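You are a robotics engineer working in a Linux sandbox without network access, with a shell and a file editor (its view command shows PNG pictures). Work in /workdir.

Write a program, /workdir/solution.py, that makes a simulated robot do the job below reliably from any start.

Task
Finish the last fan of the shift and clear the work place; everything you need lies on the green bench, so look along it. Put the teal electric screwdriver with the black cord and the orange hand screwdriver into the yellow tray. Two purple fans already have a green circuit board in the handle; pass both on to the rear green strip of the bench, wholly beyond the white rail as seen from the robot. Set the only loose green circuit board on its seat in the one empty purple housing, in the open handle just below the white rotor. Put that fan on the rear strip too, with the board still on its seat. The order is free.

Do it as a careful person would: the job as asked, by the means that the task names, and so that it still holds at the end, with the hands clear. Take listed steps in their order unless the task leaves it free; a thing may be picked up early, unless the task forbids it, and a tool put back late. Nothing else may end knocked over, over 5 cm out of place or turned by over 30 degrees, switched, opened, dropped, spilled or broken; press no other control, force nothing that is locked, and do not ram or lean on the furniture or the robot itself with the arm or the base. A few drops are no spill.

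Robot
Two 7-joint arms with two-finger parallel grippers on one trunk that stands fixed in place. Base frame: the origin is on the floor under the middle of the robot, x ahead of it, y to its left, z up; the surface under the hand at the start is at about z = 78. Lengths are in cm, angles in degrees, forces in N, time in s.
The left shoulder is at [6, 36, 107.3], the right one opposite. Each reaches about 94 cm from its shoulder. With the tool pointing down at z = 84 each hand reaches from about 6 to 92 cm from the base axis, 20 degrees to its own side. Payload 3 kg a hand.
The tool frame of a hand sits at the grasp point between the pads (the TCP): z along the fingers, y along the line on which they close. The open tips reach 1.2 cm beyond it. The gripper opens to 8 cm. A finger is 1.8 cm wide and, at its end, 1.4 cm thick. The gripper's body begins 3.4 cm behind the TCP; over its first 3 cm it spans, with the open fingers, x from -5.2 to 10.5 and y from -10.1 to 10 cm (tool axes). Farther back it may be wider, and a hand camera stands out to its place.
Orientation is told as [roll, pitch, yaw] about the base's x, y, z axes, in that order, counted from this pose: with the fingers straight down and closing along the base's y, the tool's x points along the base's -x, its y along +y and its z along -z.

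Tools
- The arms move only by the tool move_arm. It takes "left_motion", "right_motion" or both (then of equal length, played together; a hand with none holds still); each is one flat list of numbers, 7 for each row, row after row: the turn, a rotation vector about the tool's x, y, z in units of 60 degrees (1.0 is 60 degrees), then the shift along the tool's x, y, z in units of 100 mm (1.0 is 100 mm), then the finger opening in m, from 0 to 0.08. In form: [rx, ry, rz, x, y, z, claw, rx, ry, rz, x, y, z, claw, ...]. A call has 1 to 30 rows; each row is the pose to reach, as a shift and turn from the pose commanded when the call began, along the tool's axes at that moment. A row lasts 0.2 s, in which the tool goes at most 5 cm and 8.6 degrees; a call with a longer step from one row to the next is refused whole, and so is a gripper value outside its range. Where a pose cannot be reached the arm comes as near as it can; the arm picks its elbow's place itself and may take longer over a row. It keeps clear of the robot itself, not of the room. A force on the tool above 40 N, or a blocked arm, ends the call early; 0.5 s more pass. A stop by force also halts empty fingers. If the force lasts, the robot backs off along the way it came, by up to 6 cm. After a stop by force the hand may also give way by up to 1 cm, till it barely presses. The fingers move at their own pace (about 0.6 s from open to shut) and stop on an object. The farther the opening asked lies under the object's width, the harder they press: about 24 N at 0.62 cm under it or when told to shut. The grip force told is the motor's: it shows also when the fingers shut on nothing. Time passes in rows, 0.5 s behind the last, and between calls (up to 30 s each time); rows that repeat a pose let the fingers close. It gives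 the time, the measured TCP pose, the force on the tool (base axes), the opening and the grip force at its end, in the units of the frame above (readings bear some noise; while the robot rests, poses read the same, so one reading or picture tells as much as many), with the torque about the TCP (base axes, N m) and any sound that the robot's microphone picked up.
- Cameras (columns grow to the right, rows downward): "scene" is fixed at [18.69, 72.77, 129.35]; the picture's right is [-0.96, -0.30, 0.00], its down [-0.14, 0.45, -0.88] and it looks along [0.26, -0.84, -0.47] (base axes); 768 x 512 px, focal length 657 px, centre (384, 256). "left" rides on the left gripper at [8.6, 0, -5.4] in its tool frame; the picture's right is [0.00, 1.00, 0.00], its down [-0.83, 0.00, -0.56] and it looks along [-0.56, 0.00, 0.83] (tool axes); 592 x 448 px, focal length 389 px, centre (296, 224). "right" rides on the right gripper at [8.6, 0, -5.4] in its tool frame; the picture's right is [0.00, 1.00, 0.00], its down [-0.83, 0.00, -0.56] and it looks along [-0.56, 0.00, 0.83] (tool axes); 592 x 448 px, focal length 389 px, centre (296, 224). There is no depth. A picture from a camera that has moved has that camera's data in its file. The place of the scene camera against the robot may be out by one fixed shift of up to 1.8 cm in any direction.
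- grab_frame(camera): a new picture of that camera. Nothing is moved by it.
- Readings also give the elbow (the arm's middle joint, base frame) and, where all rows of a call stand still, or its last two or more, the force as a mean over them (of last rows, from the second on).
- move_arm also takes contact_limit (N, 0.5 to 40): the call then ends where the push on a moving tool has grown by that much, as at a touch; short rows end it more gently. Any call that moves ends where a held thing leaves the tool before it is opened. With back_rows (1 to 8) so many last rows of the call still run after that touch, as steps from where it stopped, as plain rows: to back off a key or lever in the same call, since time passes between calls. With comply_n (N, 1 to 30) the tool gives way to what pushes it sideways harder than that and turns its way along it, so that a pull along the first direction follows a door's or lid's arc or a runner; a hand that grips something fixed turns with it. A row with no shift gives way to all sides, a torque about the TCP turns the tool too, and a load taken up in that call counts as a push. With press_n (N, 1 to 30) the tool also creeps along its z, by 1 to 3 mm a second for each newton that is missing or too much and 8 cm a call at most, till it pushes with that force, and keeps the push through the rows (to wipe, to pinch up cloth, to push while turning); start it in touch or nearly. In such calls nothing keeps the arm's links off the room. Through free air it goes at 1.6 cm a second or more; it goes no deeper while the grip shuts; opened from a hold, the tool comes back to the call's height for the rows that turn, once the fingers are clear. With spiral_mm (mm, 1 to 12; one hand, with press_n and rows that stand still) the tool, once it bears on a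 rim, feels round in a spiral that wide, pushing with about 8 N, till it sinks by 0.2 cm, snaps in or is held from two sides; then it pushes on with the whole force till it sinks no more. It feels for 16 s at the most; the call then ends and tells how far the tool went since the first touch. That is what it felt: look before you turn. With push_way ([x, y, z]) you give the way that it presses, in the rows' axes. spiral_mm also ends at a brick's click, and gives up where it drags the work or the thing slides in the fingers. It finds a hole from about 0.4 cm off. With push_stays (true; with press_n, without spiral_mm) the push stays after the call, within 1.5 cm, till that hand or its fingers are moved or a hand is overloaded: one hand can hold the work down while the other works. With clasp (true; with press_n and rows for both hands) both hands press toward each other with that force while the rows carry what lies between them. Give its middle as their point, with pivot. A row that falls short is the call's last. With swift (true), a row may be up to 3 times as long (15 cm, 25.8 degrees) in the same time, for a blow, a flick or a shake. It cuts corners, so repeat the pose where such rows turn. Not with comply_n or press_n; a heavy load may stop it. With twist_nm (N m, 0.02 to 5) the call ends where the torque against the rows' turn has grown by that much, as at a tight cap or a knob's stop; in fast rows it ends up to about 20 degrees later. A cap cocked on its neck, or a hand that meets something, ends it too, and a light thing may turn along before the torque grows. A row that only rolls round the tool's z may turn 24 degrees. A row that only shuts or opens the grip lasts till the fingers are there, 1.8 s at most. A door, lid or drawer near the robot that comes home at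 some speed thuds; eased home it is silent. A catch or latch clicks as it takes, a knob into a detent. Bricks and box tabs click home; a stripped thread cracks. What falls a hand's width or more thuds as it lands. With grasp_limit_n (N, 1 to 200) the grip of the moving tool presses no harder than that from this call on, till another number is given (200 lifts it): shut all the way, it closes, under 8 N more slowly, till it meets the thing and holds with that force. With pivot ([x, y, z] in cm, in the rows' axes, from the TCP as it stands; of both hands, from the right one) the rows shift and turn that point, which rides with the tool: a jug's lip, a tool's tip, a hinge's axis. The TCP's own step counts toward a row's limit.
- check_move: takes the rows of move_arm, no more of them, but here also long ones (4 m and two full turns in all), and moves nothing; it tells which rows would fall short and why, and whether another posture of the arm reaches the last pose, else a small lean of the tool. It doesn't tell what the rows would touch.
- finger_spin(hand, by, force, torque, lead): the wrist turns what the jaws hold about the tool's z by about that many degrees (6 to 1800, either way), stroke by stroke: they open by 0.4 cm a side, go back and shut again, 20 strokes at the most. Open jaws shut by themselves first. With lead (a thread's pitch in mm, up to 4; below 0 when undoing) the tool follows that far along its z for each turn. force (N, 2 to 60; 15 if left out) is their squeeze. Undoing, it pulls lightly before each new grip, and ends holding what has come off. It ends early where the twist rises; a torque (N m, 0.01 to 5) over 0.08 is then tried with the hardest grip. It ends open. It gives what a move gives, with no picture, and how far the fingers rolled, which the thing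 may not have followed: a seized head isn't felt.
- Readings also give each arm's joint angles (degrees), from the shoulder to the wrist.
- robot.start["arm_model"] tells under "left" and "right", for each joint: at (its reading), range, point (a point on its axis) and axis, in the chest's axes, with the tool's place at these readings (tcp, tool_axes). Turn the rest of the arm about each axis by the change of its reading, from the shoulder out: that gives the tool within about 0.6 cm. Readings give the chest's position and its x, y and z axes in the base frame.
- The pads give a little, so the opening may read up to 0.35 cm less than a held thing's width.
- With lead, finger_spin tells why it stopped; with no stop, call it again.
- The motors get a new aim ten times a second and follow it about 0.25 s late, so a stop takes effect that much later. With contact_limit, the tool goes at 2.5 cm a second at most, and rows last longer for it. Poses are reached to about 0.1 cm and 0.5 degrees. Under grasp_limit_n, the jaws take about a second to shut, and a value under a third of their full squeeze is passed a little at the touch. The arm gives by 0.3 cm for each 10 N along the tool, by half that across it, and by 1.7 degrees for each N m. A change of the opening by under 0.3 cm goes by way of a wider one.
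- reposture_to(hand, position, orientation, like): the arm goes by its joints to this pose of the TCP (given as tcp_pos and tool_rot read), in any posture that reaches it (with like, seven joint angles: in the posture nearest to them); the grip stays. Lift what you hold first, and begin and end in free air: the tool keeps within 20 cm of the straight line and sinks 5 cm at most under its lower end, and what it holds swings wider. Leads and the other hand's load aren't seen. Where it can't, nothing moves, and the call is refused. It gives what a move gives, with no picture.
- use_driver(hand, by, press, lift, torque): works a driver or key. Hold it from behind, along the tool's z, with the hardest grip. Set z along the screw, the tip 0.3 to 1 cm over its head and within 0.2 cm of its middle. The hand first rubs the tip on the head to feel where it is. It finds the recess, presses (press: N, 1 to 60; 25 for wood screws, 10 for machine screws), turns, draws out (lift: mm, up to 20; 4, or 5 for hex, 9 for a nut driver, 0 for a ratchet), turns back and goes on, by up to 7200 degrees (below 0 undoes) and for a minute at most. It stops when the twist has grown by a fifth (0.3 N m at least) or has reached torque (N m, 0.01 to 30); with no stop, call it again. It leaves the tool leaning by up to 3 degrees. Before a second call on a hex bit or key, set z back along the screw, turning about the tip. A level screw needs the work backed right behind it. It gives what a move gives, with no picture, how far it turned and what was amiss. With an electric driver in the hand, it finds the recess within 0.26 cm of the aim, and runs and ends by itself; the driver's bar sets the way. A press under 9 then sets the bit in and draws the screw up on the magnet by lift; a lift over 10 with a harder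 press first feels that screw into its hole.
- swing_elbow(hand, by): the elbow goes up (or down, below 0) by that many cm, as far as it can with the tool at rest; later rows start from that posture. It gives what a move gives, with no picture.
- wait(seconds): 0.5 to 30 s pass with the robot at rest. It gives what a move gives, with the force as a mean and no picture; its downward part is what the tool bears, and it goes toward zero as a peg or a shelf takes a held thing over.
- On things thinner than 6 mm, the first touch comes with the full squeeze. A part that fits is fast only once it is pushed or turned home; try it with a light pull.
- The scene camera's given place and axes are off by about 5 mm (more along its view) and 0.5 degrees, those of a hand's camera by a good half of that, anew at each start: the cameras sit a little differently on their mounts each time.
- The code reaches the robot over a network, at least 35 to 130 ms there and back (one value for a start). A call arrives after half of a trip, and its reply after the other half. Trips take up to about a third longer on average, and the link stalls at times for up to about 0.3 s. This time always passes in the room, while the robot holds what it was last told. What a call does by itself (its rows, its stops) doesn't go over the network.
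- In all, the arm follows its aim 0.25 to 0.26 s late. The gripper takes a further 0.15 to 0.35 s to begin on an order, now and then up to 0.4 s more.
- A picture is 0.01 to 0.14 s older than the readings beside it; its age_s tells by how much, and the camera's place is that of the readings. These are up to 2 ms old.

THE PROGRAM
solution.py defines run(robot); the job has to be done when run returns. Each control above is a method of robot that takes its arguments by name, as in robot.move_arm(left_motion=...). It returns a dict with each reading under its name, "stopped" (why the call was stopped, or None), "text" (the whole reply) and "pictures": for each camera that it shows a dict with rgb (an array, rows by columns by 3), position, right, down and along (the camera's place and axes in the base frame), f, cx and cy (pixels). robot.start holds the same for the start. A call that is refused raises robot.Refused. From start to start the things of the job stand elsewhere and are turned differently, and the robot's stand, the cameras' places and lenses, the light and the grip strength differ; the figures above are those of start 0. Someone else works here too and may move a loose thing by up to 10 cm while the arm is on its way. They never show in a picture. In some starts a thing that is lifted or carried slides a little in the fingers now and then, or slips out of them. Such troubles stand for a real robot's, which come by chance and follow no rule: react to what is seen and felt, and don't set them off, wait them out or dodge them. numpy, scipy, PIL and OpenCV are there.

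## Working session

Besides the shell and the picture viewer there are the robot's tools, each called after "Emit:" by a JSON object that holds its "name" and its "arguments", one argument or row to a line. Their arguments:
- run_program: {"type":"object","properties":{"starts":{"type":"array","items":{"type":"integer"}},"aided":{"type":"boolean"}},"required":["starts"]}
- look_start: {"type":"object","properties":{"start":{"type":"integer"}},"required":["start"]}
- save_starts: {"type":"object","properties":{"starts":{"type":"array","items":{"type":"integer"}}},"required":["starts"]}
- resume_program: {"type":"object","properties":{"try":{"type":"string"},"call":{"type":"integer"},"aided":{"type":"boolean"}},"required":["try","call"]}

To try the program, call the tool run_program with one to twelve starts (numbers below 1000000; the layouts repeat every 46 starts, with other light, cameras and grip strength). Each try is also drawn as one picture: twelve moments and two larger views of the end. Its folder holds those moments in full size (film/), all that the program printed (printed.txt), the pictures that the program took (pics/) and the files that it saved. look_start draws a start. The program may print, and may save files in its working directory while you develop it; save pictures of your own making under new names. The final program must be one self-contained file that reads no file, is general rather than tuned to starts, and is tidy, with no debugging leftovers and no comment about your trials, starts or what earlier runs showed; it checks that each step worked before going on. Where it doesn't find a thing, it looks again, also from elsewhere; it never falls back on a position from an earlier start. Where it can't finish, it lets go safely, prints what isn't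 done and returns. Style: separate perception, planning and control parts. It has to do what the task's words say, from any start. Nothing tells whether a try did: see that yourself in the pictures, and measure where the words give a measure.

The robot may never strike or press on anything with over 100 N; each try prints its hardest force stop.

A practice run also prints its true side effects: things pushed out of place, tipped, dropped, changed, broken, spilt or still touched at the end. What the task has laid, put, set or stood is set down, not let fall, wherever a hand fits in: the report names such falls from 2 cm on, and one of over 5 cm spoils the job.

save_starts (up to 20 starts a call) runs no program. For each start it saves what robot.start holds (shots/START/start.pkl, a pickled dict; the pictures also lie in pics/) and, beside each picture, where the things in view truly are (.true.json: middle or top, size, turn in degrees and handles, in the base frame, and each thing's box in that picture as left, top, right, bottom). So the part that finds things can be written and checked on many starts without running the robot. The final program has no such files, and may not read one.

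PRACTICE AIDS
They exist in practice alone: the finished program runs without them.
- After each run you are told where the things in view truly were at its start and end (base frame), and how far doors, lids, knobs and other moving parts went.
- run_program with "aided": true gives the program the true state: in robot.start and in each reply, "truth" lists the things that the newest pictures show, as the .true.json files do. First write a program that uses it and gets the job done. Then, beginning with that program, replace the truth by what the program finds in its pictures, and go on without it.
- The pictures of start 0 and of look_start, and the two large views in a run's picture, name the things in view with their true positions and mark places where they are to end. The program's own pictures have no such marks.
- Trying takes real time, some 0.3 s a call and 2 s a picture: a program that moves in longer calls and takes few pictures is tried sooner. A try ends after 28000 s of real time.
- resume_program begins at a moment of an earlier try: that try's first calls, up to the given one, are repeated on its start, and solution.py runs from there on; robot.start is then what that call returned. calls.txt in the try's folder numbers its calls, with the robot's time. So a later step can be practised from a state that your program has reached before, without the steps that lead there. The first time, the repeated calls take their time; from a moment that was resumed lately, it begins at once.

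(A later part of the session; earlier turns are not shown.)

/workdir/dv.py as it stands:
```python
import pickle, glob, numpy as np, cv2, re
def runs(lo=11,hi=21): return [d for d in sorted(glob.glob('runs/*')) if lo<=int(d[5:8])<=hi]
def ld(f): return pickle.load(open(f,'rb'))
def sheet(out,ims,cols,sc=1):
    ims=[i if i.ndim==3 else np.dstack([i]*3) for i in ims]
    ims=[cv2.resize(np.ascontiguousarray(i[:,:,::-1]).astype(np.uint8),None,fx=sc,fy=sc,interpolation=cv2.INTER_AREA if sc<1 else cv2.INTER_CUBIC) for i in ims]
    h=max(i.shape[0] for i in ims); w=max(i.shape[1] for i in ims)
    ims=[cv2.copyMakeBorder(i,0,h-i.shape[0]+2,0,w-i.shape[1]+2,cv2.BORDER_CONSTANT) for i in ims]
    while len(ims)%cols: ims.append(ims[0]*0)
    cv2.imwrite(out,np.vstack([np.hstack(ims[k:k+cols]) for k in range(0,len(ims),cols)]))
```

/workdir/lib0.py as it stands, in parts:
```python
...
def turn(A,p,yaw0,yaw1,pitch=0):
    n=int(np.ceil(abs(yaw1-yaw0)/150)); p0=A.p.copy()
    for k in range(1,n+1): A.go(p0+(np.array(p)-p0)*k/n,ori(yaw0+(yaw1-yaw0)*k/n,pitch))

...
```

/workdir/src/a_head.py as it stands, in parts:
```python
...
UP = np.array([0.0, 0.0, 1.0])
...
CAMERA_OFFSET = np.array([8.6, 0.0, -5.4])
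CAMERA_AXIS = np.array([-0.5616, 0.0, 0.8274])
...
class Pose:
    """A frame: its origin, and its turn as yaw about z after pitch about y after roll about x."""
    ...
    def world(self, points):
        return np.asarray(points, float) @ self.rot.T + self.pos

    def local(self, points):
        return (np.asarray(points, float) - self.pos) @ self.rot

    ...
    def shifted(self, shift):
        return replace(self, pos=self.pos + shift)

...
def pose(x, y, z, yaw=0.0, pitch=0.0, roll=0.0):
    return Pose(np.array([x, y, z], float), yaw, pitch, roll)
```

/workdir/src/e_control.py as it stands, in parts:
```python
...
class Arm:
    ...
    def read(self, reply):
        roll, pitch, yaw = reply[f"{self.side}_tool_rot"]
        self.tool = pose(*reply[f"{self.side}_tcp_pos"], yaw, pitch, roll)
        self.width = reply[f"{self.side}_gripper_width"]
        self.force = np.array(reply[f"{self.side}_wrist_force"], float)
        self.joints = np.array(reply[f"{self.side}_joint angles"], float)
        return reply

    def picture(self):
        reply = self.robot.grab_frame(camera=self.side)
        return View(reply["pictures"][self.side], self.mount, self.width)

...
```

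View /workdir/v/a.png

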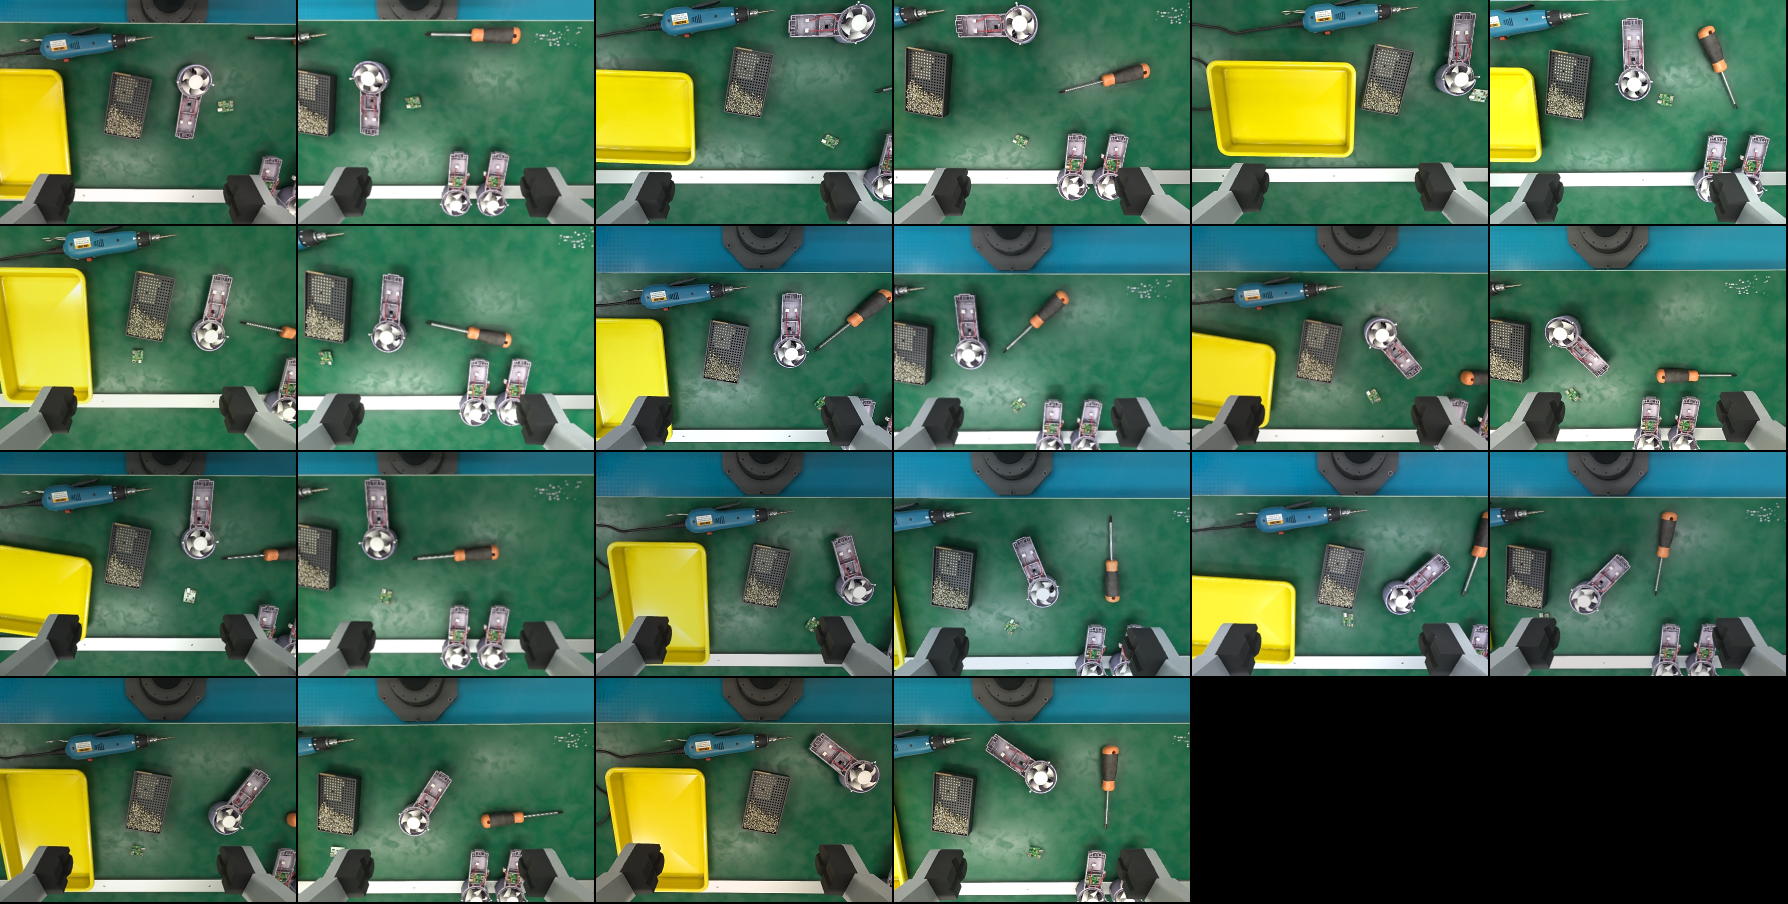

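```bash
cd /workdir; cat > src/c0_view.py <<'EOF'

# ----------------------------------------------------------------------------------------------
# Perception
# ----------------------------------------------------------------------------------------------

def ramp(values, low, high):
    return np.clip((values - low) / (high - low), 0.0, 1.0)


def colour_layers(rgb):
    """For each name, how well each pixel answers to it, mostly from 0 to 1."""
    red, green, blue = cv2.split(rgb.astype(np.float32))
    light = (red + green + blue) / 3.0
    level = light + 15.0
    greenness = np.minimum(green - red, green - blue) / level
    warmth = (red - blue) / level
    mean = cv2.GaussianBlur(light, (0, 0), 1.5)
    busy = ramp(np.sqrt(cv2.GaussianBlur((light - mean) ** 2, (0, 0), 1.5)) / (mean + 15.0), 0.03, 0.12)
    bench = ramp(greenness, 0.02, 0.08)
    neutral = (1.0 - bench) * ramp(np.abs(warmth), 0.45, 0.25)
    return {
        "light": light / 255.0,
        "warmth": warmth,
        "ungreen": -np.clip(greenness, -0.1, 0.25) * 3.0,
        "bench": bench,
        "bare": bench * (1.0 - busy),
        "busy": busy,
        "dark": ramp(light, 85.0, 55.0) * ramp(greenness, 0.3, 0.15),
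        "pale": neutral * ramp(light, 40.0, 75.0),
        "white": neutral * ramp(light, 110.0, 160.0),
        "warm": ramp(warmth, 0.04, 0.16) * ramp(greenness, 0.15, 0.05),
        "yellow": ramp(warmth, 0.3, 0.6) * ramp(green / (red + 1.0), 0.72, 0.82),
        "orange": ramp(warmth, 0.25, 0.5) * ramp(green / (red + 1.0), 0.82, 0.72),
        "red": ramp((red - np.maximum(green, blue)) / level, 0.25, 0.5) * ramp((green - blue) / level, 0.25, 0.15),
        "teal": ramp(-warmth, 0.3, 0.55) * ramp((blue - green) / level, 0.0, 0.1),
    }


class View:
    """One picture of a hand's camera. mount is that camera's correction: a shift, then a turn."""

    def __init__(self, picture, mount, finger_gap):
        self.rgb = np.asarray(picture["rgb"])
        self.mount = mount
        self.told_position = np.array(picture["position"], float)
        self.told_axes = Rotation.from_matrix(np.array([picture[k] for k in ("right", "down", "along")]).T).as_matrix()
        self.focal = float(picture["f"])
        self.centre = np.array([picture["cx"], picture["cy"]], float) - 0.5
        self.layers = colour_layers(self.rgb)
        self.clear = self.mask_fingers(finger_gap)

    def mask_fingers(self, gap):
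        clear = np.ones(self.rgb.shape[:2], np.uint8)
        down = np.cross(CAMERA_AXIS, [0.0, 1.0, 0.0])
        for side in (-1.0, 1.0):
            for depths, reach, half_width in (((1.3, -0.9), 1.8, 1.05), ((-0.7, -3.0), 4.6, 1.3)):
                corners = np.array([[x, side * (gap / 2 + y), z] for x in (-half_width, half_width) for z in depths
                                    for y in (-0.1, reach if z == depths[1] else 1.8)]) - CAMERA_OFFSET
                pixels = self.centre + self.focal * np.c_[corners[:, 1], corners @ down] / (corners @ CAMERA_AXIS)[:, None]
                cv2.fillConvexPoly(clear, cv2.convexHull(pixels.round().astype(np.int32)), 0)
        clear[:2], clear[-2:], clear[:, :2], clear[:, -2:] = 0, 0, 0, 0
        return clear.astype(bool)

    def camera(self, mount=None):
        mount = self.mount if mount is None else mount
        return (self.told_position + self.told_axes @ mount[:3],
                self.told_axes @ Rotation.from_rotvec(mount[3:], degrees=True).as_matrix())

    def project(self, points, mount=None):
        position, axes = self.camera(mount)
        seen = (points - position) @ axes
        return self.centre + self.focal * seen[..., :2] / np.maximum(seen[..., 2:], 0.5)

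    def onto_level(self, pixels, z):
        position, axes = self.camera()
        rays = np.c_[(pixels - self.centre) / self.focal, np.ones(len(pixels))] @ axes.T
        return position + rays * ((z - position[2]) / np.minimum(rays[:, 2], -0.05))[:, None]

    def indices(self, pixels):
        height, width = self.clear.shape
        return (np.clip(pixels[..., 1] + 0.5, 0, height - 1).astype(np.intp),
                np.clip(pixels[..., 0] + 0.5, 0, width - 1).astype(np.intp))

    def sample(self, layer, pixels):
        return ndimage.map_coordinates(self.layers[layer], [pixels[..., 1], pixels[..., 0]], order=1, mode="nearest")

EOF
cat >> dv.py <<'EOF'
import os
def build(*parts):
    g={'__name__':'dvm'}; import sys,types
    m=types.ModuleType('dvm'); sys.modules['dvm']=m
    exec(''.join(open(f'src/{p}.py').read() for p in parts),m.__dict__); return m
def T(d,name):
    for o in d['truth'] or []:
        if o['name']==name: return o
def rectify(v,F,z,x0,x1,y0,y1,res):
    X,Y=np.meshgrid(np.arange(x0,x1,res)+res/2,np.arange(y1,y0,-res)-res/2)
    uv=v.project(F.world(np.dstack([X,Y,X*0+z]))).astype(np.float32)
    return cv2.remap(v.rgb,uv[...,0],uv[...,1],cv2.INTER_CUBIC)
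def grid(im,x0,x1,y0,y1,res,g=0.5,a=.25):
    im=np.ascontiguousarray(im.astype(np.uint8)); ov=im.copy()
    for t in np.arange(np.ceil(x0/g)*g,x1,g):
        u=int(round((t-x0)/res-.5)); cv2.line(ov,(u,0),(u,im.shape[0]),(255,255,0),1); cv2.putText(im,'%g'%t,(u+2,12),0,.4,(255,255,0),1)
    for t in np.arange(np.ceil(y0/g)*g,y1,g):
        v=int(round((y1-t)/res-.5)); cv2.line(ov,(0,v),(im.shape[1],v),(255,255,0),1); cv2.putText(im,'%g'%t,(2,v-2),0,.4,(255,255,0),1)
    return cv2.addWeighted(im,1-a,ov,a,0)
EOF
cat > t7.py <<'EOF'
from dv import *
S=build('a_head','c0_view')
ims=[];ims2=[]
for r in runs()[:8]:
    d=ld(f'{r}/fan_l0.pkl'); o=T(d,'current fan housing'); v=S.View(d,np.zeros(6),d['width'])
    ims.append(rectify(v,S.pose(*o['centre'][:2],78,o['yaw']),3.2,-2.7,2.7,-9,4,0.025))
for r in runs():
  for n in ('board_l0','board_r1'):
    if not os.path.exists(f'{r}/{n}.pkl'): continue
    d=ld(f'{r}/{n}.pkl'); o=T(d,'circuit board'); v=S.View(d,np.zeros(6),d['width'])
    if o: ims2.append(rectify(v,S.pose(*o['centre'][:2],78.42,o['yaw'],12),0,-2.4,2.4,-2.2,2.2,0.0222))
sheet('v/a.png',ims,8); sheet('v/b.png',ims2[:16],8)
cv2.imwrite('v/a.png',np.vstack([cv2.imread('v/a.png')[:,:1740],cv2.imread('v/b.png')[:,:1740]]))
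EOF
python t7.py
```

```text
(no output)
```

View /workdir/v/a.png

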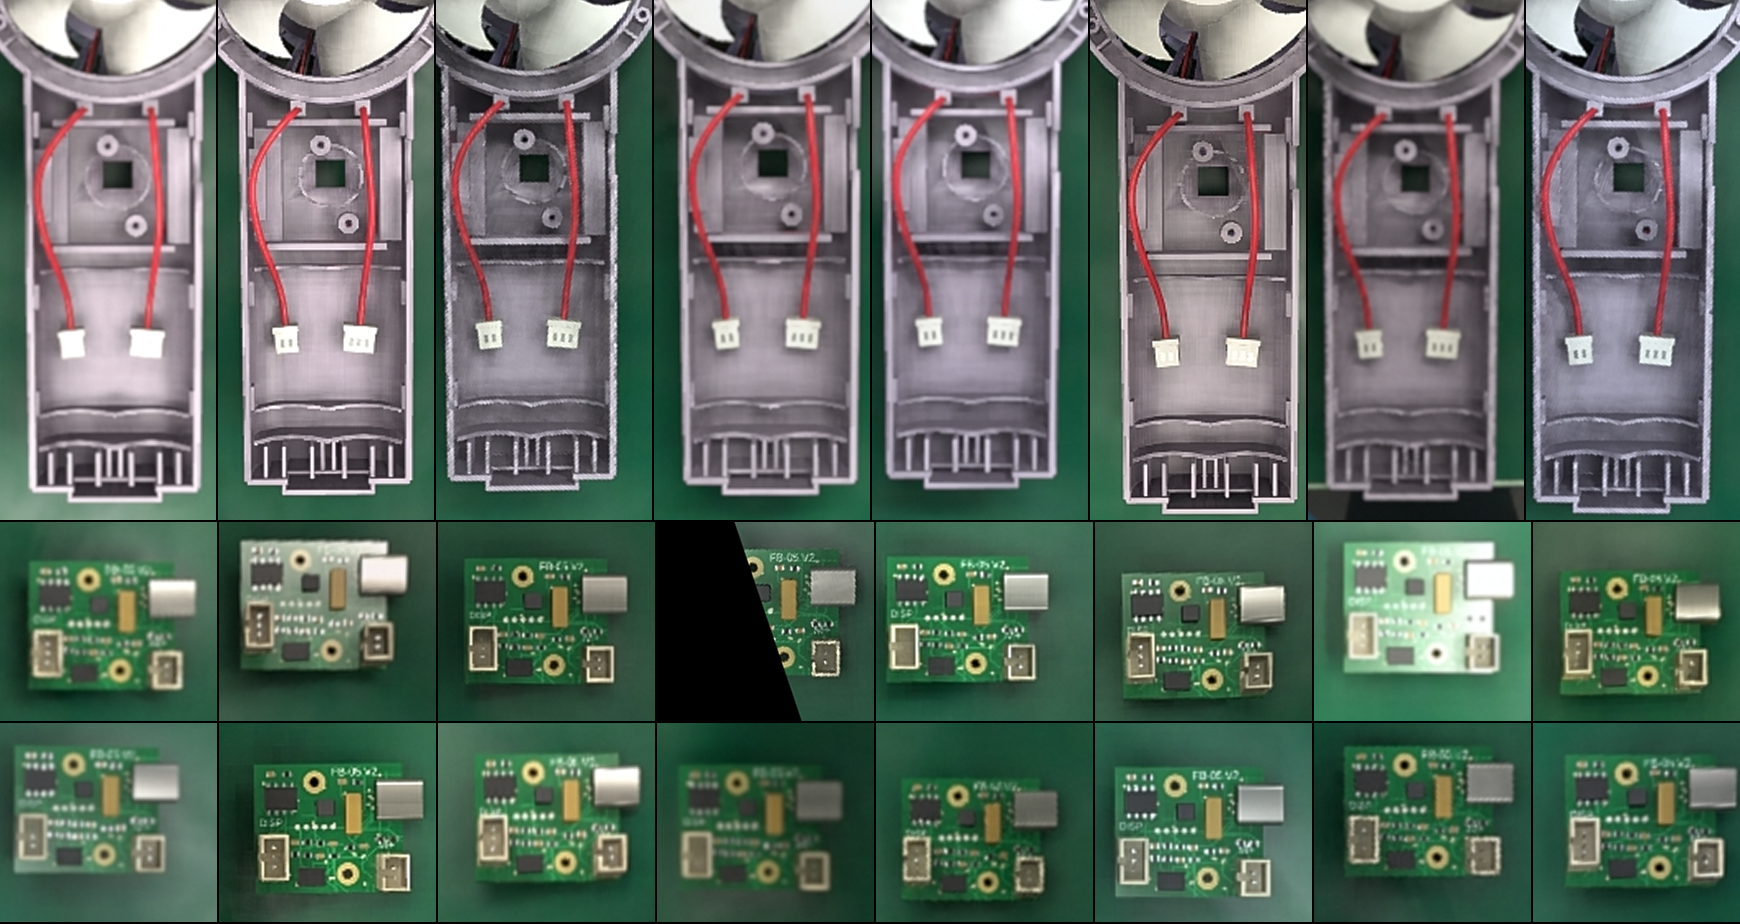

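```bash
cd /workdir; cat > src/b_models.py <<'EOF'

# ----------------------------------------------------------------------------------------------
# Models of the things, each in its own frame
# ----------------------------------------------------------------------------------------------

@dataclass(frozen=True)
class Patch:
    """Level points that should answer to a colour layer."""
    layer: str
    points: np.ndarray
    weight: float


@dataclass(frozen=True)
class Edge:
    """Points of an outline; the colour layer rises along their normals."""
    layer: str
    points: np.ndarray
    normals: np.ndarray


def spread(low, high, spacing):
    count = max(1, round(abs(high - low) / spacing))
    return low + (high - low) * (np.arange(count) + 0.5) / count


def area(layer, xs, ys, z, spacing, weight=1.0):
    x, y = np.meshgrid(spread(*xs, spacing), spread(*ys, spacing))
    return Patch(layer, np.c_[x.ravel(), y.ravel(), np.full(x.size, z)], weight)


def circle_points(centre, radius, z, count, arc=(0.0, 360.0)):
    angles = np.radians(spread(*arc, (arc[1] - arc[0]) / count))
    return np.c_[centre[0] + radius * np.cos(angles), centre[1] + radius * np.sin(angles), np.full(count, z)]


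def hoop(layer, centre, radius, z, count, weight=1.0, arc=(0.0, 360.0)):
    return Patch(layer, circle_points(centre, radius, z, count, arc), weight)


def line(layer, start, end, z, spacing=0.2):
    """A straight edge whose left side answers more strongly."""
    start, run = np.array(start, float), np.subtract(end, start)
    length = np.linalg.norm(run)
    points = start + np.outer(spread(0.0, 1.0, spacing / length), run)
    normal = np.array([-run[1], run[0], 0.0]) / length
    return [Edge(layer, np.c_[points, np.full(len(points), z)], np.tile(normal, (len(points), 1)))]


def box(layer, xs, ys, z, inside=1, sides="SENW", spacing=0.15):
    """The edges of a rectangle that answers more (inside=1) or less (-1) than what is around it."""
    (x0, x1), (y0, y1) = xs, ys
    runs = {"S": ((x0, y0), (x1, y0)), "E": ((x1, y0), (x1, y1)), "N": ((x1, y1), (x0, y1)), "W": ((x0, y1), (x0, y0))}
    return [edge for side in sides for edge in line(layer, *runs[side][::inside], z, spacing)]


def ring(layer, centre, radius, z, inside=1, count=12, arc=(0.0, 360.0)):
    points = circle_points(centre, radius, z, count, arc)
    return [Edge(layer, points, inside * (np.array([*centre, z]) - points) / radius)]


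@dataclass(frozen=True)
class Model:
    name: str
    patches: list
    edges: list
    anchor: Patch
    discs: list = field(default_factory=list)
    rest: Pose = pose(0, 0, 0)


# A fan lies open side up on its head. x runs across the handle, y towards the head, z up from the foot.
HEAD = (0.0, 4.83)
POSTS = ((-0.147, 0.23), (0.559, -1.80))
FAN = Model(
    "fan",
    patches=[
        hoop("white", HEAD, 0.9, 5.0, 8, 2.0),
        hoop("pale", HEAD, 3.25, 3.8, 16),
        area("pale", (-1.9, 1.9), (-7.8, -2.8), 3.2, 0.9, 2.0),
        area("pale", (-2.05, -1.85), (-7.8, 1.5), 3.6, 0.9), area("pale", (1.85, 2.05), (-7.8, 1.5), 3.6, 0.9),
        area("bench", (-3.2, -2.8), (-8.0, -0.5), 3.0, 0.8), area("bench", (2.8, 3.2), (-8.0, -0.5), 3.0, 0.8),
        area("bench", (-2.0, 2.0), (-9.4, -9.0), 3.0, 0.8, 0.7),
        hoop("bench", HEAD, 4.4, 3.0, 10, 0.7, arc=(20, 160)),
    ],
    edges=[
        *box("light", (1.97, 2.13), (-7.9, -0.8), 3.62, sides="EW", spacing=0.3),
        *box("light", (-2.13, -1.97), (-7.9, 0.6), 3.62, sides="EW", spacing=0.3),
        *box("light", (-1.0, 0.9), (-2.39, -2.24), 3.33, sides="SN"),
        *box("light", (-0.9, 0.8), (0.72, 0.87), 3.33, sides="SN"),
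        *(edge for post in POSTS for edge in ring("light", post, 0.24, 3.04) + ring("light", post, 0.1, 3.04, -1)),
        *line("light", (-1.0, -8.35), (1.0, -8.35), 3.62),
        *ring("light", HEAD, 3.48, 3.6, count=14, arc=(240, 300)),
    ],
    anchor=hoop("white", HEAD, 0.0, 5.0, 1),
)

# The board's frame is in the middle of its plate's upper face, with x towards the USB socket.
RINGS = ((-0.27, 1.05), (0.42, -1.0))
CHIPS = (((-1.35, -0.65), (0.45, 0.98)), ((-0.23, 0.17), (0.3, 0.68)), ((-0.65, -0.07), (-1.25, -0.85)))
SOCKETS = (((-1.52, -0.9), (-1.12, -0.09)), ((1.05, 1.65), (-1.37, -0.57)))
USB, COIL = ((1.1, 2.03), (0.21, 1.03)), ((0.4, 0.75), (-0.12, 0.78))
BOARD = Model(
    "board",
    patches=[],
    edges=[
        *(edge for centre in RINGS for edge in ring("light", centre, 0.24, 0.0) + ring("light", centre, 0.11, 0.0, -1)),
        *(edge for chip in CHIPS for edge in box("ungreen", *chip, 0.12)),
        *(edge for socket in SOCKETS for edge in box("light", *socket, 0.55)),
        *box("ungreen", *USB, 0.3),
        *box("warmth", *COIL, 0.15),
    ],
    anchor=hoop("busy", (0, 0), 0.0, 0.0, 1),
    rest=pose(0, 0, 0.42, pitch=12.0),
)

EOF
cat > src/c1_fit.py <<'EOF'

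@dataclass(frozen=True)
class Fit:
    """A thing's pose, and the share of its outline that the pictures bore out."""
    pose: Pose
    support: float


def find_edge(view, edge, place, reach):
    """Look along an edge's normals for its true place in a picture, up to reach cm either way."""
    pixels = view.project(place.world(edge.points))
    across = (view.project(place.world(edge.points + 0.01 * edge.normals)) - pixels) / 0.01
    along = view.project(place.world(edge.points + 0.01 * np.cross(UP, edge.normals))) - pixels
    normals = along[:, ::-1] * [1.0, -1.0] / np.linalg.norm(along, axis=1, keepdims=True)
    scale = np.sum(normals * across, axis=1)
    normals *= np.sign(scale)[:, None]
    span = max(2.0, reach * float(np.median(np.abs(scale))))
    offsets = np.arange(-np.ceil(span) - 1.5, np.ceil(span) + 1.6, 0.5)
    probes = pixels[:, None] + offsets[:, None] * normals[:, None]
    profile = sum(view.sample(edge.layer, probes + side * normals[:, None, ::-1] * [1.0, -1.0]) for side in (-1, 0, 1)) / 3
    slope = ndimage.gaussian_filter1d(profile, 1.4, order=1, mode="nearest") * 2.0
    left, middle, right = slope[:, 1:-3], slope[:, 2:-2], slope[:, 3:-1]
    merit = middle * ((middle >= left) & (middle > right)) * np.exp(-0.5 * (offsets[2:-2] / span) ** 2)
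    best = np.arange(len(pixels)), merit.argmax(axis=1)
    left, middle, right = left[best], middle[best], right[best]
    found = offsets[2:-2][best[1]] + 0.25 * (right - left) / np.maximum(2 * middle - left - right, 1e-6)
    seen = view.clear[view.indices(probes)].all(axis=1)
    weights = ramp(merit[best], 0.008, 0.04) * seen
    return pixels + normals * (found * (weights > 0))[:, None], normals, weights, seen


FLAT = np.array([1.0, 1.0, 0.0, 1.0, 0.0, 0.0])
LEVEL = np.array([1.0, 1.0, 1.0, 1.0, 0.0, 0.0])
FREE = np.ones(6)
MOUNT_SPREAD = np.array([0.3, 0.3, 0.3, 0.3, 0.3, 0.3])


def fit_outline(edges, views, place, freedom=FLAT, reaches=(0.25, 0.12, 0.07, 0.05), calibrate=False):
    """Bring a pose to where the edges meet the pictures; with calibrate, the camera's mount too."""
    points = np.vstack([edge.points for edge in edges])
    state = np.r_[place.pos, place.yaw, place.pitch, place.roll, views[0].mount]
    free = np.flatnonzero(np.r_[freedom, np.full(6, calibrate)])
    start, leeway = state.copy(), np.array([2.0, 2.0, 1.0, 20.0, 10.0, 10.0, *MOUNT_SPREAD])
    start[6:] *= not calibrate

    def misses(values, matches):
        state[free] = values
        world = pose(*state[:6]).world(points)
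        return np.array([np.sum((view.project(world, state[6:] if calibrate else None) - pixels) * normals, axis=1)
                         for view, (pixels, normals, _, _) in zip(views, matches)])

    for reach in reaches:
        found = [[find_edge(view, edge, pose(*state[:6]), reach) for edge in edges] for view in views]
        matches = [[np.concatenate(part) for part in zip(*in_view)] for in_view in found]
        weights = np.array([match[2] for match in matches])
        state[free] = least_squares(
            lambda values: np.r_[(misses(values, matches) * weights).ravel(), 0.3 * (values - start[free]) / leeway[free]],
            state[free], loss="cauchy", f_scale=max(0.5, 6.0 * reach), x_scale=leeway[free], max_nfev=15).x
        if calibrate:
            views[0].mount[:] = state[6:]
    borne_out = (np.abs(misses(state[free], matches)) < 1.2) & (weights > 0.2)
    seen = np.array([match[3] for match in matches])
    return Fit(pose(*state[:6]), borne_out.sum() / max(seen.sum(), 0.4 * seen.size))

EOF
cat > t8.py <<'EOF'
from dv import *
import time
S=build('a_head','b_models','c0_view','c1_fit')
def coarse(v,F,edges,rng=0.7):
    best=None
    P=np.vstack([e.points for e in edges]); N=np.vstack([e.normals for e in edges])
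    for dx in np.arange(-rng,rng+.01,.07):
        for dy in np.arange(-rng,rng+.01,.07):
            G=F.shifted([dx,dy,0]); s=0
            for e in edges: s+=np.clip(v.sample(e.layer,v.project(G.world(e.points+.05*e.normals)))-v.sample(e.layer,v.project(G.world(e.points-.05*e.normals))),-.15,.15).sum()
            if best is None or s>best[0]: best=(s,G)
    return best[1]
out={}
for r in runs():
    for side in 'lr':
        ds=[ld(f) for f in sorted(glob.glob(f'{r}/fan_{side}?.pkl'))]
        o=T(ds[0],'current fan housing'); F=S.pose(*o['centre'][:2],78,o['yaw'])@S.pose(-0.1,0,0)
        m=np.zeros(6); vs=[S.View(d,m,d['width']) for d in ds]
        singles=[S.fit_outline(S.FAN.edges,[v],coarse(v,F,S.FAN.edges)) for v in vs]
        P=np.vstack([e.points for e in S.FAN.edges])[::5]
        uv=[v.project(f.pose.world(P)) for v,f in zip(vs,singles)]
        x=S.least_squares(lambda x: np.r_[np.concatenate([(v.project(S.pose(x[0],x[1],78,x[2]).world(P),x[3:])-u).ravel() for v,u in zip(vs,uv)]),x[3:]*3],np.r_[F.pos[:2],F.yaw,np.zeros(6)]).x
        m[:]=x[3:]
        f=S.fit_outline(S.FAN.edges,vs,S.pose(x[0],x[1],78,x[2]),S.FLAT,(.12,.07,.05),True)
        m1=m.copy()
        g=S.fit_outline(S.FAN.edges,vs,f.pose,S.LEVEL,(.07,.05),True)
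        print(r[9:],side,[round(s.support,2) for s in singles],'%.2f'%f.support,F.local(f.pose.pos)[:2].round(3),'%.2f'%(f.pose.yaw-F.yaw),m1.round(2),'z %.3f'%g.pose.pos[2])
        out[r,side]=(f.pose.pos,f.pose.yaw,m1)
pickle.dump(out,open('cal.pkl','wb'))
EOF
time python t8.py
```

```text
start1 l [np.float64(0.8), np.float64(0.85), np.float64(0.79), np.float64(0.83)] 0.77 [0.231 0.117] -8.33 [ 0.45  0.03 -0.01 -0.29 -1.65  8.74] z 77.996
start1 r [np.float64(0.78), np.float64(0.83), np.float64(0.75), np.float64(0.92)] 0.80 [ 0.072 -0.022] 0.18 [-0.21 -0.27 -0.1  -0.03  0.54  0.19] z 77.952
start10 l [np.float64(0.73), np.float64(0.69), np.float64(0.68), np.float64(0.7)] 0.78 [0.197 0.198] -6.68 [ 0.73  0.1  -0.33  0.36 -2.63  6.81] z 78.125
start10 r [np.float64(0.74), np.float64(0.76), np.float64(0.67), np.float64(0.74)] 0.82 [0.094 0.038] -1.32 [-0.05 -0.1  -0.28  0.39 -0.58  1.99] z 78.026
start11 l [np.float64(0.75), np.float64(0.76), np.float64(0.78), np.float64(0.87)] 0.83 [-0.084  0.074] 7.67 [-0.28  0.21 -0.22  1.86  1.42 -7.01] z 78.048
start11 r [np.float64(0.78), np.float64(0.72), np.float64(0.77), np.float64(0.67)] 0.80 [0.169 0.095] -2.53 [ 0.36  0.31 -0.22  0.12 -1.72  3.1 ] z 78.025
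start15 l [np.float64(0.67), np.float64(0.73), np.float64(0.65), np.float64(0.78)] 0.78 [0.161 0.092] -4.80 [ 0.8   0.27  0.29  0.33 -1.77  4.8 ] z 78.105
start15 r [np.float64(0.5), np.float64(0.49), np.float64(0.5), np.float64(0.53)] 0.86 [-0.062  0.073] 1.79 [-0.16  0.46 -0.56  0.5   0.6  -0.99] z 78.049
start17 l [np.float64(0.77), np.float64(0.75), np.float64(0.79), np.float64(0.89)] 0.78 [-0.002  0.111] 7.16 [-0.3   0.01 -0.11  0.83  2.   -6.87] z 78.104
start17 r [np.float64(0.78), np.float64(0.82), np.float64(0.81), np.float64(0.83)] 0.84 [ 0.071 -0.04 ] 0.52 [-0.51 -0.07 -0.06 -0.12  1.24  0.01] z 78.063
start2 l [np.float64(0.71), np.float64(0.85), np.float64(0.67), np.float64(0.83)] 0.85 [0.017 0.027] 10.42 [ -0.53   0.3    0.27   0.04   1.65 -10.1 ] z 77.990
start2 r [np.float64(0.78), np.float64(0.73), np.float64(0.79), np.float64(0.81)] 0.83 [-0.04  0.2 ] 4.07 [-0.32  0.05 -0.21  0.4   1.38 -3.8 ] z 77.983
start3 l [np.float64(0.69), np.float64(0.69), np.float64(0.69), np.float64(0.75)] 0.76 [0.174 0.038] -5.55 [ 0.61  0.05 -0.31  0.59 -2.43  5.11] z 78.115
start3 r [np.float64(0.4), np.float64(0.34), np.float64(0.35), np.float64(0.42)] 0.40 [ 0.229 -0.235] -43.52 [ 2.73 -0.89  0.23 -7.84 -8.99 43.25] z 77.977
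start4 l [np.float64(0.56), np.float64(0.52), np.float64(0.55), np.float64(0.5)] 0.76 [0.159 0.128] -9.17 [ 0.19  0.25  0.45  1.6  -1.33  8.58] z 78.145
start4 r [np.float64(0.65), np.float64(0.63), np.float64(0.62), np.float64(0.56)] 0.85 [ 0.137 -0.004] 0.08 [-0.12  0.24 -0.39  0.23  0.46 -0.07] z 78.023
start5 l [np.float64(0.66), np.float64(0.74), np.float64(0.66), np.float64(0.83)] 0.76 [0.023 0.11 ] 6.85 [-0.4   0.5   0.31  1.01  1.99 -6.21] z 78.164
start5 r [np.float64(0.36), np.float64(0.53), np.float64(0.48), np.float64(0.51)] 0.81 [0.23  0.023] 2.97 [-0.19  0.15  0.56  0.35  0.73 -2.26] z 78.039
start7 l [np.float64(0.71), np.float64(0.73), np.float64(0.74), np.float64(0.78)] 0.83 [0.044 0.041] 8.81 [-0.52 -0.09 -0.29  0.29  1.76 -7.72] z 78.082
start7 r [np.float64(0.65), np.float64(0.71), np.float64(0.62), np.float64(0.62)] 0.82 [-0.03   0.196] 3.18 [ 0.15 -0.02 -0.39  0.03  0.03 -2.26] z 78.053
start8 l [np.float64(0.86), np.float64(0.8), np.float64(0.86), np.float64(0.88)] 0.85 [0.169 0.163] -10.60 [ 0.52  0.06  0.12  0.32 -1.75 10.55] z 78.071
start8 r [np.float64(0.81), np.float64(0.85), np.float64(0.79), np.float64(0.92)] 0.84 [0.227 0.124] -1.47 [ 0.59  0.24  0.2   0.02 -1.41  0.76] z 78.014
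real	0m56.660s
user	0m56.643s
sys	0m0.204s
```

```bash
cd /workdir; python - <<'EOF'
s=open('src/c1_fit.py').read()
s=s.replace("start, leeway = state.copy(), np.array([2.0, 2.0, 1.0, 20.0, 10.0, 10.0, *MOUNT_SPREAD])","start, leeway = state.copy(), np.array([2.0, 2.0, 1.0, 20.0, 10.0, 10.0, *MOUNT_LEEWAY])")
s=s.replace("MOUNT_SPREAD = np.array([0.3, 0.3, 0.3, 0.3, 0.3, 0.3])","MOUNT_LEEWAY = np.array([0.3, 0.3, 0.3, 0.15, 0.15, 0.15])")
s=s.replace("""        state[free] = least_squares(
            lambda values: np.r_[(misses(values, matches) * weights).ravel(), 0.3 * (values - start[free]) / leeway[free]],
            state[free], loss="cauchy", f_scale=max(0.5, 6.0 * reach), x_scale=leeway[free], max_nfev=15).x
""","""        for _ in range(3):
            state[free] = gauss_newton_step(lambda values: misses(values, matches).ravel(), state[free], weights.ravel(),
                                            max(0.5, 6.0 * reach), start[free], leeway[free])
""")
s=s.replace('''FLAT = np''','''def gauss_newton_step(misses, values, weights, tolerance, expected, leeway):
    """One step of a fit that discounts misses beyond the tolerance and leans towards expected values."""
    now = misses(values)
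    jacobian = np.array([misses(values + 1e-3 * nudge) - now for nudge in np.diag(leeway)]).T / 1e-3
    weighted = jacobian.T * (weights / (1.0 + (now / tolerance) ** 2))
    step = np.linalg.solve(weighted @ jacobian + np.eye(len(values)), weighted @ now + (values - expected) / leeway)
    return values - step * leeway


FLAT = np''')
s=s.replace("borne_out.sum() / max(seen.sum(), 0.4 * seen.size))","float(borne_out.sum() / max(seen.sum(), 0.4 * seen.size)))")
open('src/c1_fit.py','w').write(s)
s=open('t8.py').read()
s=s.replace("x[3:]*3]","x[3:]*[3,3,3,30,30,30]]").replace("rng=0.7","rng=0.9")
s+='''
'''
open('t8.py','w').write(s)
EOF
cat > t9.py <<'EOF'
# per-edge refinement
from dv import *
import sys
S=build('a_head','b_models','c0_view','c1_fit')
def report(edges,data,reach=0.07):
    for e in edges:
        A=[];b=[];W=[];n=0
        circ=np.ptp(e.normals,axis=0).max()>0.01
        for v,F in data:
            px,nm,w,seen=S.find_edge(v,e,F,reach); p0=v.project(F.world(e.points))
            cols=[e.normals,S.UP]+([[1,0,0],[0,1,0]] if circ else [])
            A.append(np.array([np.sum((v.project(F.world(e.points+0.01*np.array(c)))-p0)*nm,1)/.01 for c in cols]).T); b.append(np.sum((px-p0)*nm,1)); W.append(w); n+=seen.sum()
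        A=np.vstack(A); b=np.concatenate(b); W=np.concatenate(W); x=np.zeros(A.shape[1])
        for k in range(6):
            w=W/(1+((A@x-b)/.5)**2); x=np.linalg.solve((A.T*w)@A+np.eye(len(x))*30,(A.T*w)@b)
        r=A@x-b
        c=e.points.mean(0); 
        print(f"{e.layer:8s} at {c.round(2)} n {e.normals[0].round(1)[:2] if not circ else 'ring'} dn {x[0]:+.3f} dz {x[1]:+.3f} {x[2:].round(3) if circ else ''} w {W.sum()/max(n,1):.2f} med {np.median(abs(r[W>.2])):.2f} ok {((abs(r)<1.2)&(W>.2)).sum()/max(n,1):.2f}")
if __name__=='__main__':
    cal=ld('cal.pkl'); data=[]
    for (r,side),(p,yaw,m) in cal.items():
        if abs(m).max()>1.2: continue
        for f in sorted(glob.glob(f'{r}/fan_{side}?.pkl')):
            d=ld(f); data.append((S.View(d,m,d['width']),S.Pose(p,yaw)))
    report(S.FAN.edges,data)
    top=[(v,F) for v,F in data if v.camera()[1][2,2]<-0.99]
    a=(-2.6,2.6,-3,2.2,0.007)
    ims=[grid(np.clip(np.mean([rectify(v,F,z,*a) for v,F in top],0)*1.6-90,0,255),*a) for z in (3.04,3.62)]
    sheet('v/a.png',ims,2)
EOF
python t8.py; python t9.py
```

```text
start1 l [0.8, 0.86, 0.79, 0.85] 0.77 [0.152 0.115] 0.34 [-0.03  0.09 -0.05  0.02  0.06  0.02] z 78.006
start1 r [0.79, 0.83, 0.75, 0.92] 0.81 [ 0.072 -0.021] 0.24 [-0.09 -0.27 -0.1  -0.02  0.11  0.03] z 77.959
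start10 l [0.74, 0.69, 0.67, 0.71] 0.74 [0.125 0.176] 0.27 [-0.03 -0.03 -0.26 -0.    0.02 -0.01] z 78.132
start10 r [0.74, 0.74, 0.67, 0.75] 0.84 [0.091 0.038] 0.16 [-0.23 -0.19 -0.25  0.05  0.03  0.02] z 78.012
start11 l [0.75, 0.77, 0.78, 0.88] 0.79 [0.004 0.083] 0.27 [ 0.13 -0.28 -0.17  0.13 -0.01 -0.01] z 78.057
start11 r [0.78, 0.72, 0.77, 0.67] 0.81 [0.145 0.091] 0.51 [-0.07  0.29 -0.22  0.07 -0.12 -0.02] z 78.021
start15 l [0.7, 0.74, 0.66, 0.79] 0.78 [0.101 0.091] 0.30 [0.33 0.17 0.24 0.11 0.01 0.  ] z 78.099
start15 r [0.51, 0.49, 0.51, 0.5] 0.80 [-0.027  0.071] 0.09 [-0.01  0.33 -0.47  0.04  0.03  0.02] z 78.047
start17 l [0.71, 0.75, 0.8, 0.89] 0.75 [0.066 0.116] 0.04 [ 0.26 -0.17 -0.07  0.19  0.02 -0.01] z 78.118
start17 r [0.8, 0.83, 0.8, 0.85] 0.85 [ 0.066 -0.039] 0.43 [-0.18 -0.04 -0.08 -0.05  0.05  0.02] z 78.056
start2 l [0.7, 0.85, 0.68, 0.84] 0.83 [0.117 0.055] 0.48 [-0.08  0.29  0.21  0.17 -0.12 -0.09] z 78.078
start2 r [0.78, 0.73, 0.8, 0.82] 0.81 [-0.003  0.2  ] 0.22 [ 0.06 -0.03 -0.17  0.14  0.03 -0.01] z 78.020
start3 l [0.67, 0.69, 0.69, 0.76] 0.73 [0.119 0.038] -0.02 [-0.07 -0.09 -0.29  0.15 -0.05 -0.  ] z 78.122
start3 r [0.4, 0.45, 0.35, 0.38] 0.82 [-0.032  0.107] 0.27 [-0.16  0.16 -0.82  0.08  0.01  0.02] z 77.996
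start4 l [0.57, 0.5, 0.52, 0.48] 0.72 [0.069 0.127] -0.46 [-0.2  -0.16  0.35  0.09  0.01  0.03] z 78.133
start4 r [0.65, 0.63, 0.63, 0.57] 0.82 [ 0.135 -0.004] 0.06 [-0.01  0.19 -0.37  0.06  0.04  0.01] z 78.025
start5 l [0.65, 0.74, 0.67, 0.83] 0.74 [0.094 0.102] 0.42 [ 0.11  0.25  0.25  0.1  -0.02 -0.02] z 78.166
start5 r [0.35, 0.46, 0.39, 0.49] 0.81 [0.258 0.022] 0.55 [-0.01  0.11  0.55  0.18  0.06 -0.02] z 78.046
start7 l [0.71, 0.72, 0.75, 0.78] 0.80 [0.144 0.041] 0.79 [-0.01 -0.16 -0.27  0.15  0.01 -0.01] z 78.083
start7 r [0.65, 0.71, 0.62, 0.63] 0.82 [0.013 0.194] 0.50 [ 0.18 -0.03 -0.36 -0.01 -0.04 -0.01] z 78.050
start8 l [0.86, 0.8, 0.86, 0.89] 0.81 [0.049 0.163] -0.09 [ 0.   -0.06  0.08  0.08  0.09  0.06] z 78.110
start8 r [0.84, 0.85, 0.83, 0.92] 0.85 [0.212 0.125] -0.37 [ 0.21  0.25  0.15  0.09 -0.02 -0.01] z 78.023
light    at [ 2.13 -4.35  3.62] n [-1.  0.] dn +0.004 dz -0.017  w 1.00 med 0.56 ok 0.86
light    at [ 1.97 -4.35  3.62] n [1. 0.] dn -0.019 dz +0.062  w 1.00 med 0.52 ok 0.87
light    at [-1.97 -3.65  3.62] n [-1.  0.] dn -0.023 dz +0.117  w 0.98 med 0.44 ok 0.89
light    at [-2.13 -3.65  3.62] n [1. 0.] dn +0.000 dz -0.015  w 1.00 med 0.43 ok 0.89
light    at [-0.05 -2.39  3.33] n [-0.  1.] dn -0.010 dz +0.032  w 1.00 med 0.24 ok 0.96
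light    at [-0.05 -2.24  3.33] n [-0. -1.] dn +0.004 dz +0.022  w 1.00 med 0.23 ok 0.95
light    at [-0.05  0.72  3.33] n [-0.  1.] dn +0.007 dz +0.033  w 0.99 med 0.27 ok 0.95
light    at [-0.05  0.87  3.33] n [-0. -1.] dn -0.011 dz +0.042  w 0.99 med 0.28 ok 0.94
light    at [-0.15  0.23  3.04] n ring dn -0.024 dz +0.037 [0.008 0.02 ] w 1.00 med 0.29 ok 0.98
light    at [-0.15  0.23  3.04] n ring dn -0.022 dz +0.021 [0.009 0.018] w 1.00 med 0.30 ok 0.98
light    at [ 0.56 -1.8   3.04] n ring dn -0.019 dz +0.025 [0.004 0.028] w 0.98 med 0.24 ok 0.97
light    at [ 0.56 -1.8   3.04] n ring dn -0.024 dz +0.017 [0.002 0.038] w 1.00 med 0.30 ok 0.98
light    at [-0.   -8.35  3.62] n [-0.  1.] dn -0.150 dz -0.118  w 0.65 med 0.33 ok 0.58
light    at [-0.    1.51  3.6 ] n ring dn -0.089 dz -0.037 [0.017 0.01 ] w 0.93 med 0.29 ok 0.91
```

View /workdir/v/a.png

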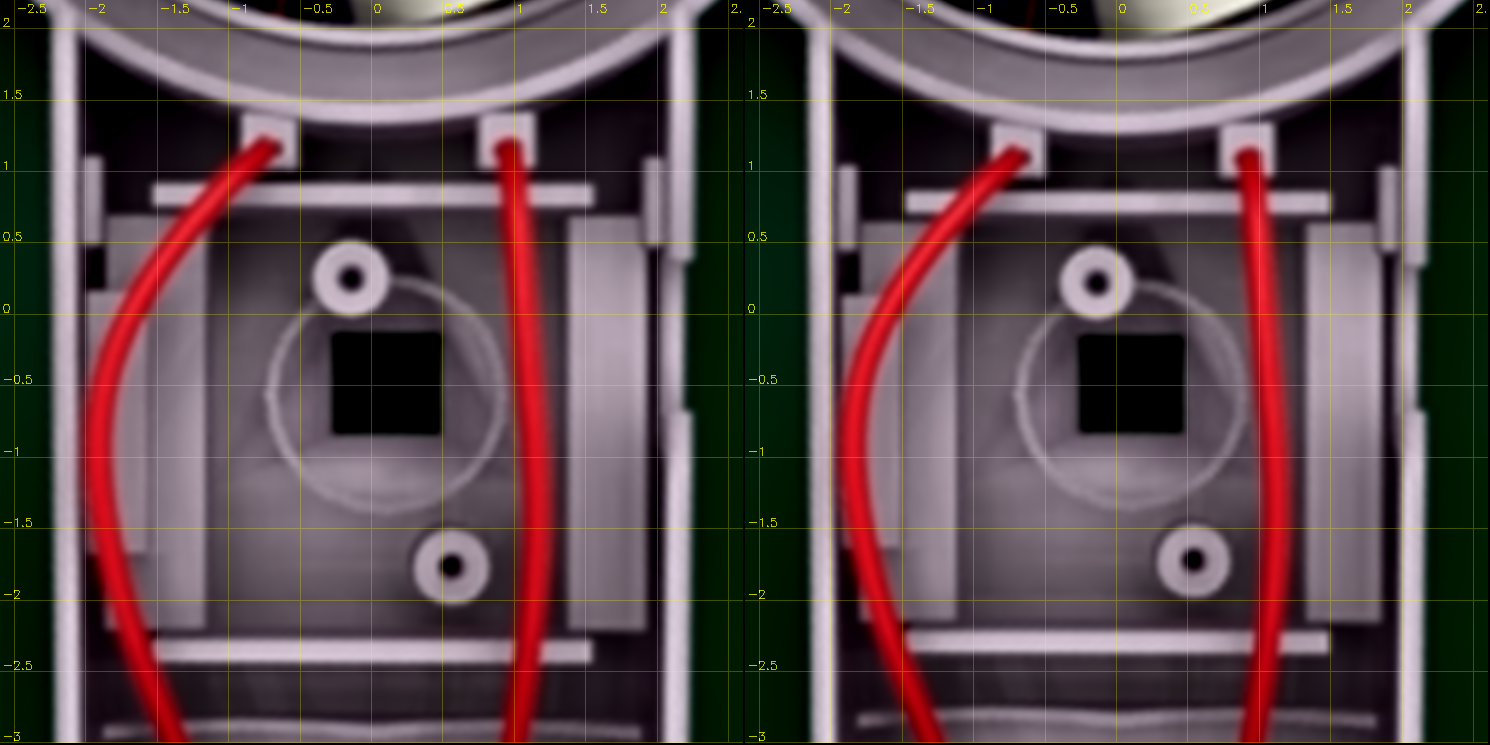

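```bash
cd /workdir; cat > t10.py <<'EOF'
from t9 import *
cal=ld('cal.pkl'); data=[]
for (r,side),(p,yaw,m) in cal.items():
    for f in sorted(glob.glob(f'{r}/fan_{side}?.pkl')):
        d=ld(f); v=S.View(d,m,d['width']); data.append((v,S.Pose(p,yaw)))
E=[]
for ys in ((-7.9,-6),(-6,-3.5),(-3.5,-.8),(0.4,1.6)):
    E+=S.box("light", (1.97, 2.13), ys, 3.62, sides="EW", spacing=0.3)+S.box("light", (-2.13, -1.97), ys, 3.62, sides="EW", spacing=0.3)
E+=S.box('light',(-0.27,0.48),(-0.85,-0.14),2.5,-1)+S.line('light',(-1,-8.55),(1,-8.55),3.5)+S.ring('light',S.HEAD,3.42,3.6,-1,count=14,arc=(240,300))+S.ring('light',S.HEAD,3.57,3.6,1,count=14,arc=(240,300))+S.ring('light',S.HEAD,1.45,5.0,1,count=24)
report(E,data,0.1)
# per-view free shifts
for k,(v,F) in enumerate(data[:24]):
    f=S.fit_outline(S.FAN.edges,[v],F,S.FLAT,(.07,.05)); print((f.pose.pos-F.pos)[:2].round(3),round(f.pose.yaw-F.yaw,2),end=' | ' if k%4<3 else '\n')
top=[(v,F) for v,F in data if v.camera()[1][2,2]<-0.99]
a=(-4.5,4.5,-9,9,0.018)
sheet('v/a.png',[grid(np.mean([rectify(v,F,z,*a) for v,F in top],0),*a,g=1) for z in (3.62,5.0)],2)
EOF
python t10.py
```

```text
light    at [ 2.13 -6.95  3.62] n [-1.  0.] dn +0.046 dz +0.036  w 1.00 med 0.40 ok 0.97
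light    at [ 1.97 -6.95  3.62] n [1. 0.] dn -0.062 dz +0.117  w 1.00 med 0.44 ok 0.94
light    at [-1.97 -6.95  3.62] n [-1.  0.] dn -0.057 dz +0.166  w 0.99 med 0.46 ok 0.90
light    at [-2.13 -6.95  3.62] n [1. 0.] dn +0.038 dz +0.077  w 1.00 med 0.45 ok 0.89
light    at [ 2.13 -4.75  3.62] n [-1.  0.] dn +0.013 dz +0.002  w 1.00 med 0.30 ok 0.98
light    at [ 1.97 -4.75  3.62] n [1. 0.] dn -0.029 dz +0.079  w 1.00 med 0.33 ok 0.98
light    at [-1.97 -4.75  3.62] n [-1.  0.] dn -0.032 dz +0.107  w 0.99 med 0.38 ok 0.94
light    at [-2.13 -4.75  3.62] n [1. 0.] dn +0.013 dz +0.006  w 1.00 med 0.38 ok 0.95
light    at [ 2.13 -2.15  3.62] n [-1.  0.] dn -0.024 dz -0.034  w 1.00 med 0.32 ok 0.98
light    at [ 1.97 -2.15  3.62] n [1. 0.] dn +0.005 dz +0.041  w 1.00 med 0.28 ok 0.99
light    at [-1.97 -2.15  3.62] n [-1.  0.] dn -0.007 dz +0.064  w 0.99 med 0.31 ok 0.97
light    at [-2.13 -2.15  3.62] n [1. 0.] dn -0.014 dz -0.052  w 1.00 med 0.27 ok 0.97
light    at [2.13 1.   3.62] n [-1.  0.] dn -0.051 dz -0.001  w 1.00 med 0.39 ok 0.99
light    at [1.97 1.   3.62] n [1. 0.] dn +0.041 dz +0.044  w 0.99 med 0.44 ok 0.88
light    at [-1.97  1.    3.62] n [-1.  0.] dn +0.019 dz +0.014  w 1.00 med 0.32 ok 0.99
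light    at [-2.13  1.    3.62] n [1. 0.] dn -0.023 dz -0.019  w 1.00 med 0.32 ok 0.99
light    at [ 0.1  -0.85  2.5 ] n [-0. -1.] dn -0.006 dz -0.112  w 0.99 med 0.31 ok 0.91
light    at [ 0.48 -0.5   2.5 ] n [1. 0.] dn +0.023 dz -0.113  w 0.99 med 0.23 ok 0.99
light    at [ 0.1  -0.14  2.5 ] n [-0.  1.] dn +0.015 dz -0.113  w 1.00 med 0.53 ok 0.77
light    at [-0.27 -0.5   2.5 ] n [-1.  0.] dn +0.012 dz -0.100  w 0.94 med 0.29 ok 0.95
light    at [-0.   -8.55  3.5 ] n [-0.  1.] dn +0.010 dz -0.042  w 1.00 med 0.38 ok 0.87
light    at [-0.    1.56  3.6 ] n ring dn -0.030 dz -0.013 [ 0.019 -0.031] w 0.99 med 0.33 ok 0.96
light    at [-0.    1.42  3.6 ] n ring dn -0.019 dz -0.036 [0.019 0.027] w 0.99 med 0.34 ok 0.92
light    at [-0.    4.83  5.  ] n ring dn -0.032 dz +0.030 [ 0.021 -0.035] w 0.99 med 0.57 ok 0.83
[-0.006 -0.001] 0.05 | [-0.013 -0.022] 0.2 | [ 0.084 -0.014] 0.05 | [-0.005  0.004] 0.16
[ 0.037 -0.002] 0.08 | [-0.008 -0.005] 0.08 | [0.004 0.005] 0.12 | [-0.035 -0.012] 0.01
[ 0.006 -0.006] 0.14 | [0.028 0.095] -0.18 | [-0.022  0.018] 0.52 | [-0.022 -0.016] 0.3
[-0.01  0.01] 0.27 | [-0.007 -0.003] 0.16 | [-0.015  0.002] 0.28 | [ 0.003 -0.007] 0.07
[-0.02  -0.006] -0.06 | [ 0.024 -0.021] -0.17 | [0.006 0.016] 0.12 | [-0.011  0.013] 0.15
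[0.001 0.019] 0.23 | [0.014 0.006] 0.21 | [-0.047  0.027] 0.39 | [ 0.006 -0.015] 0.12
```

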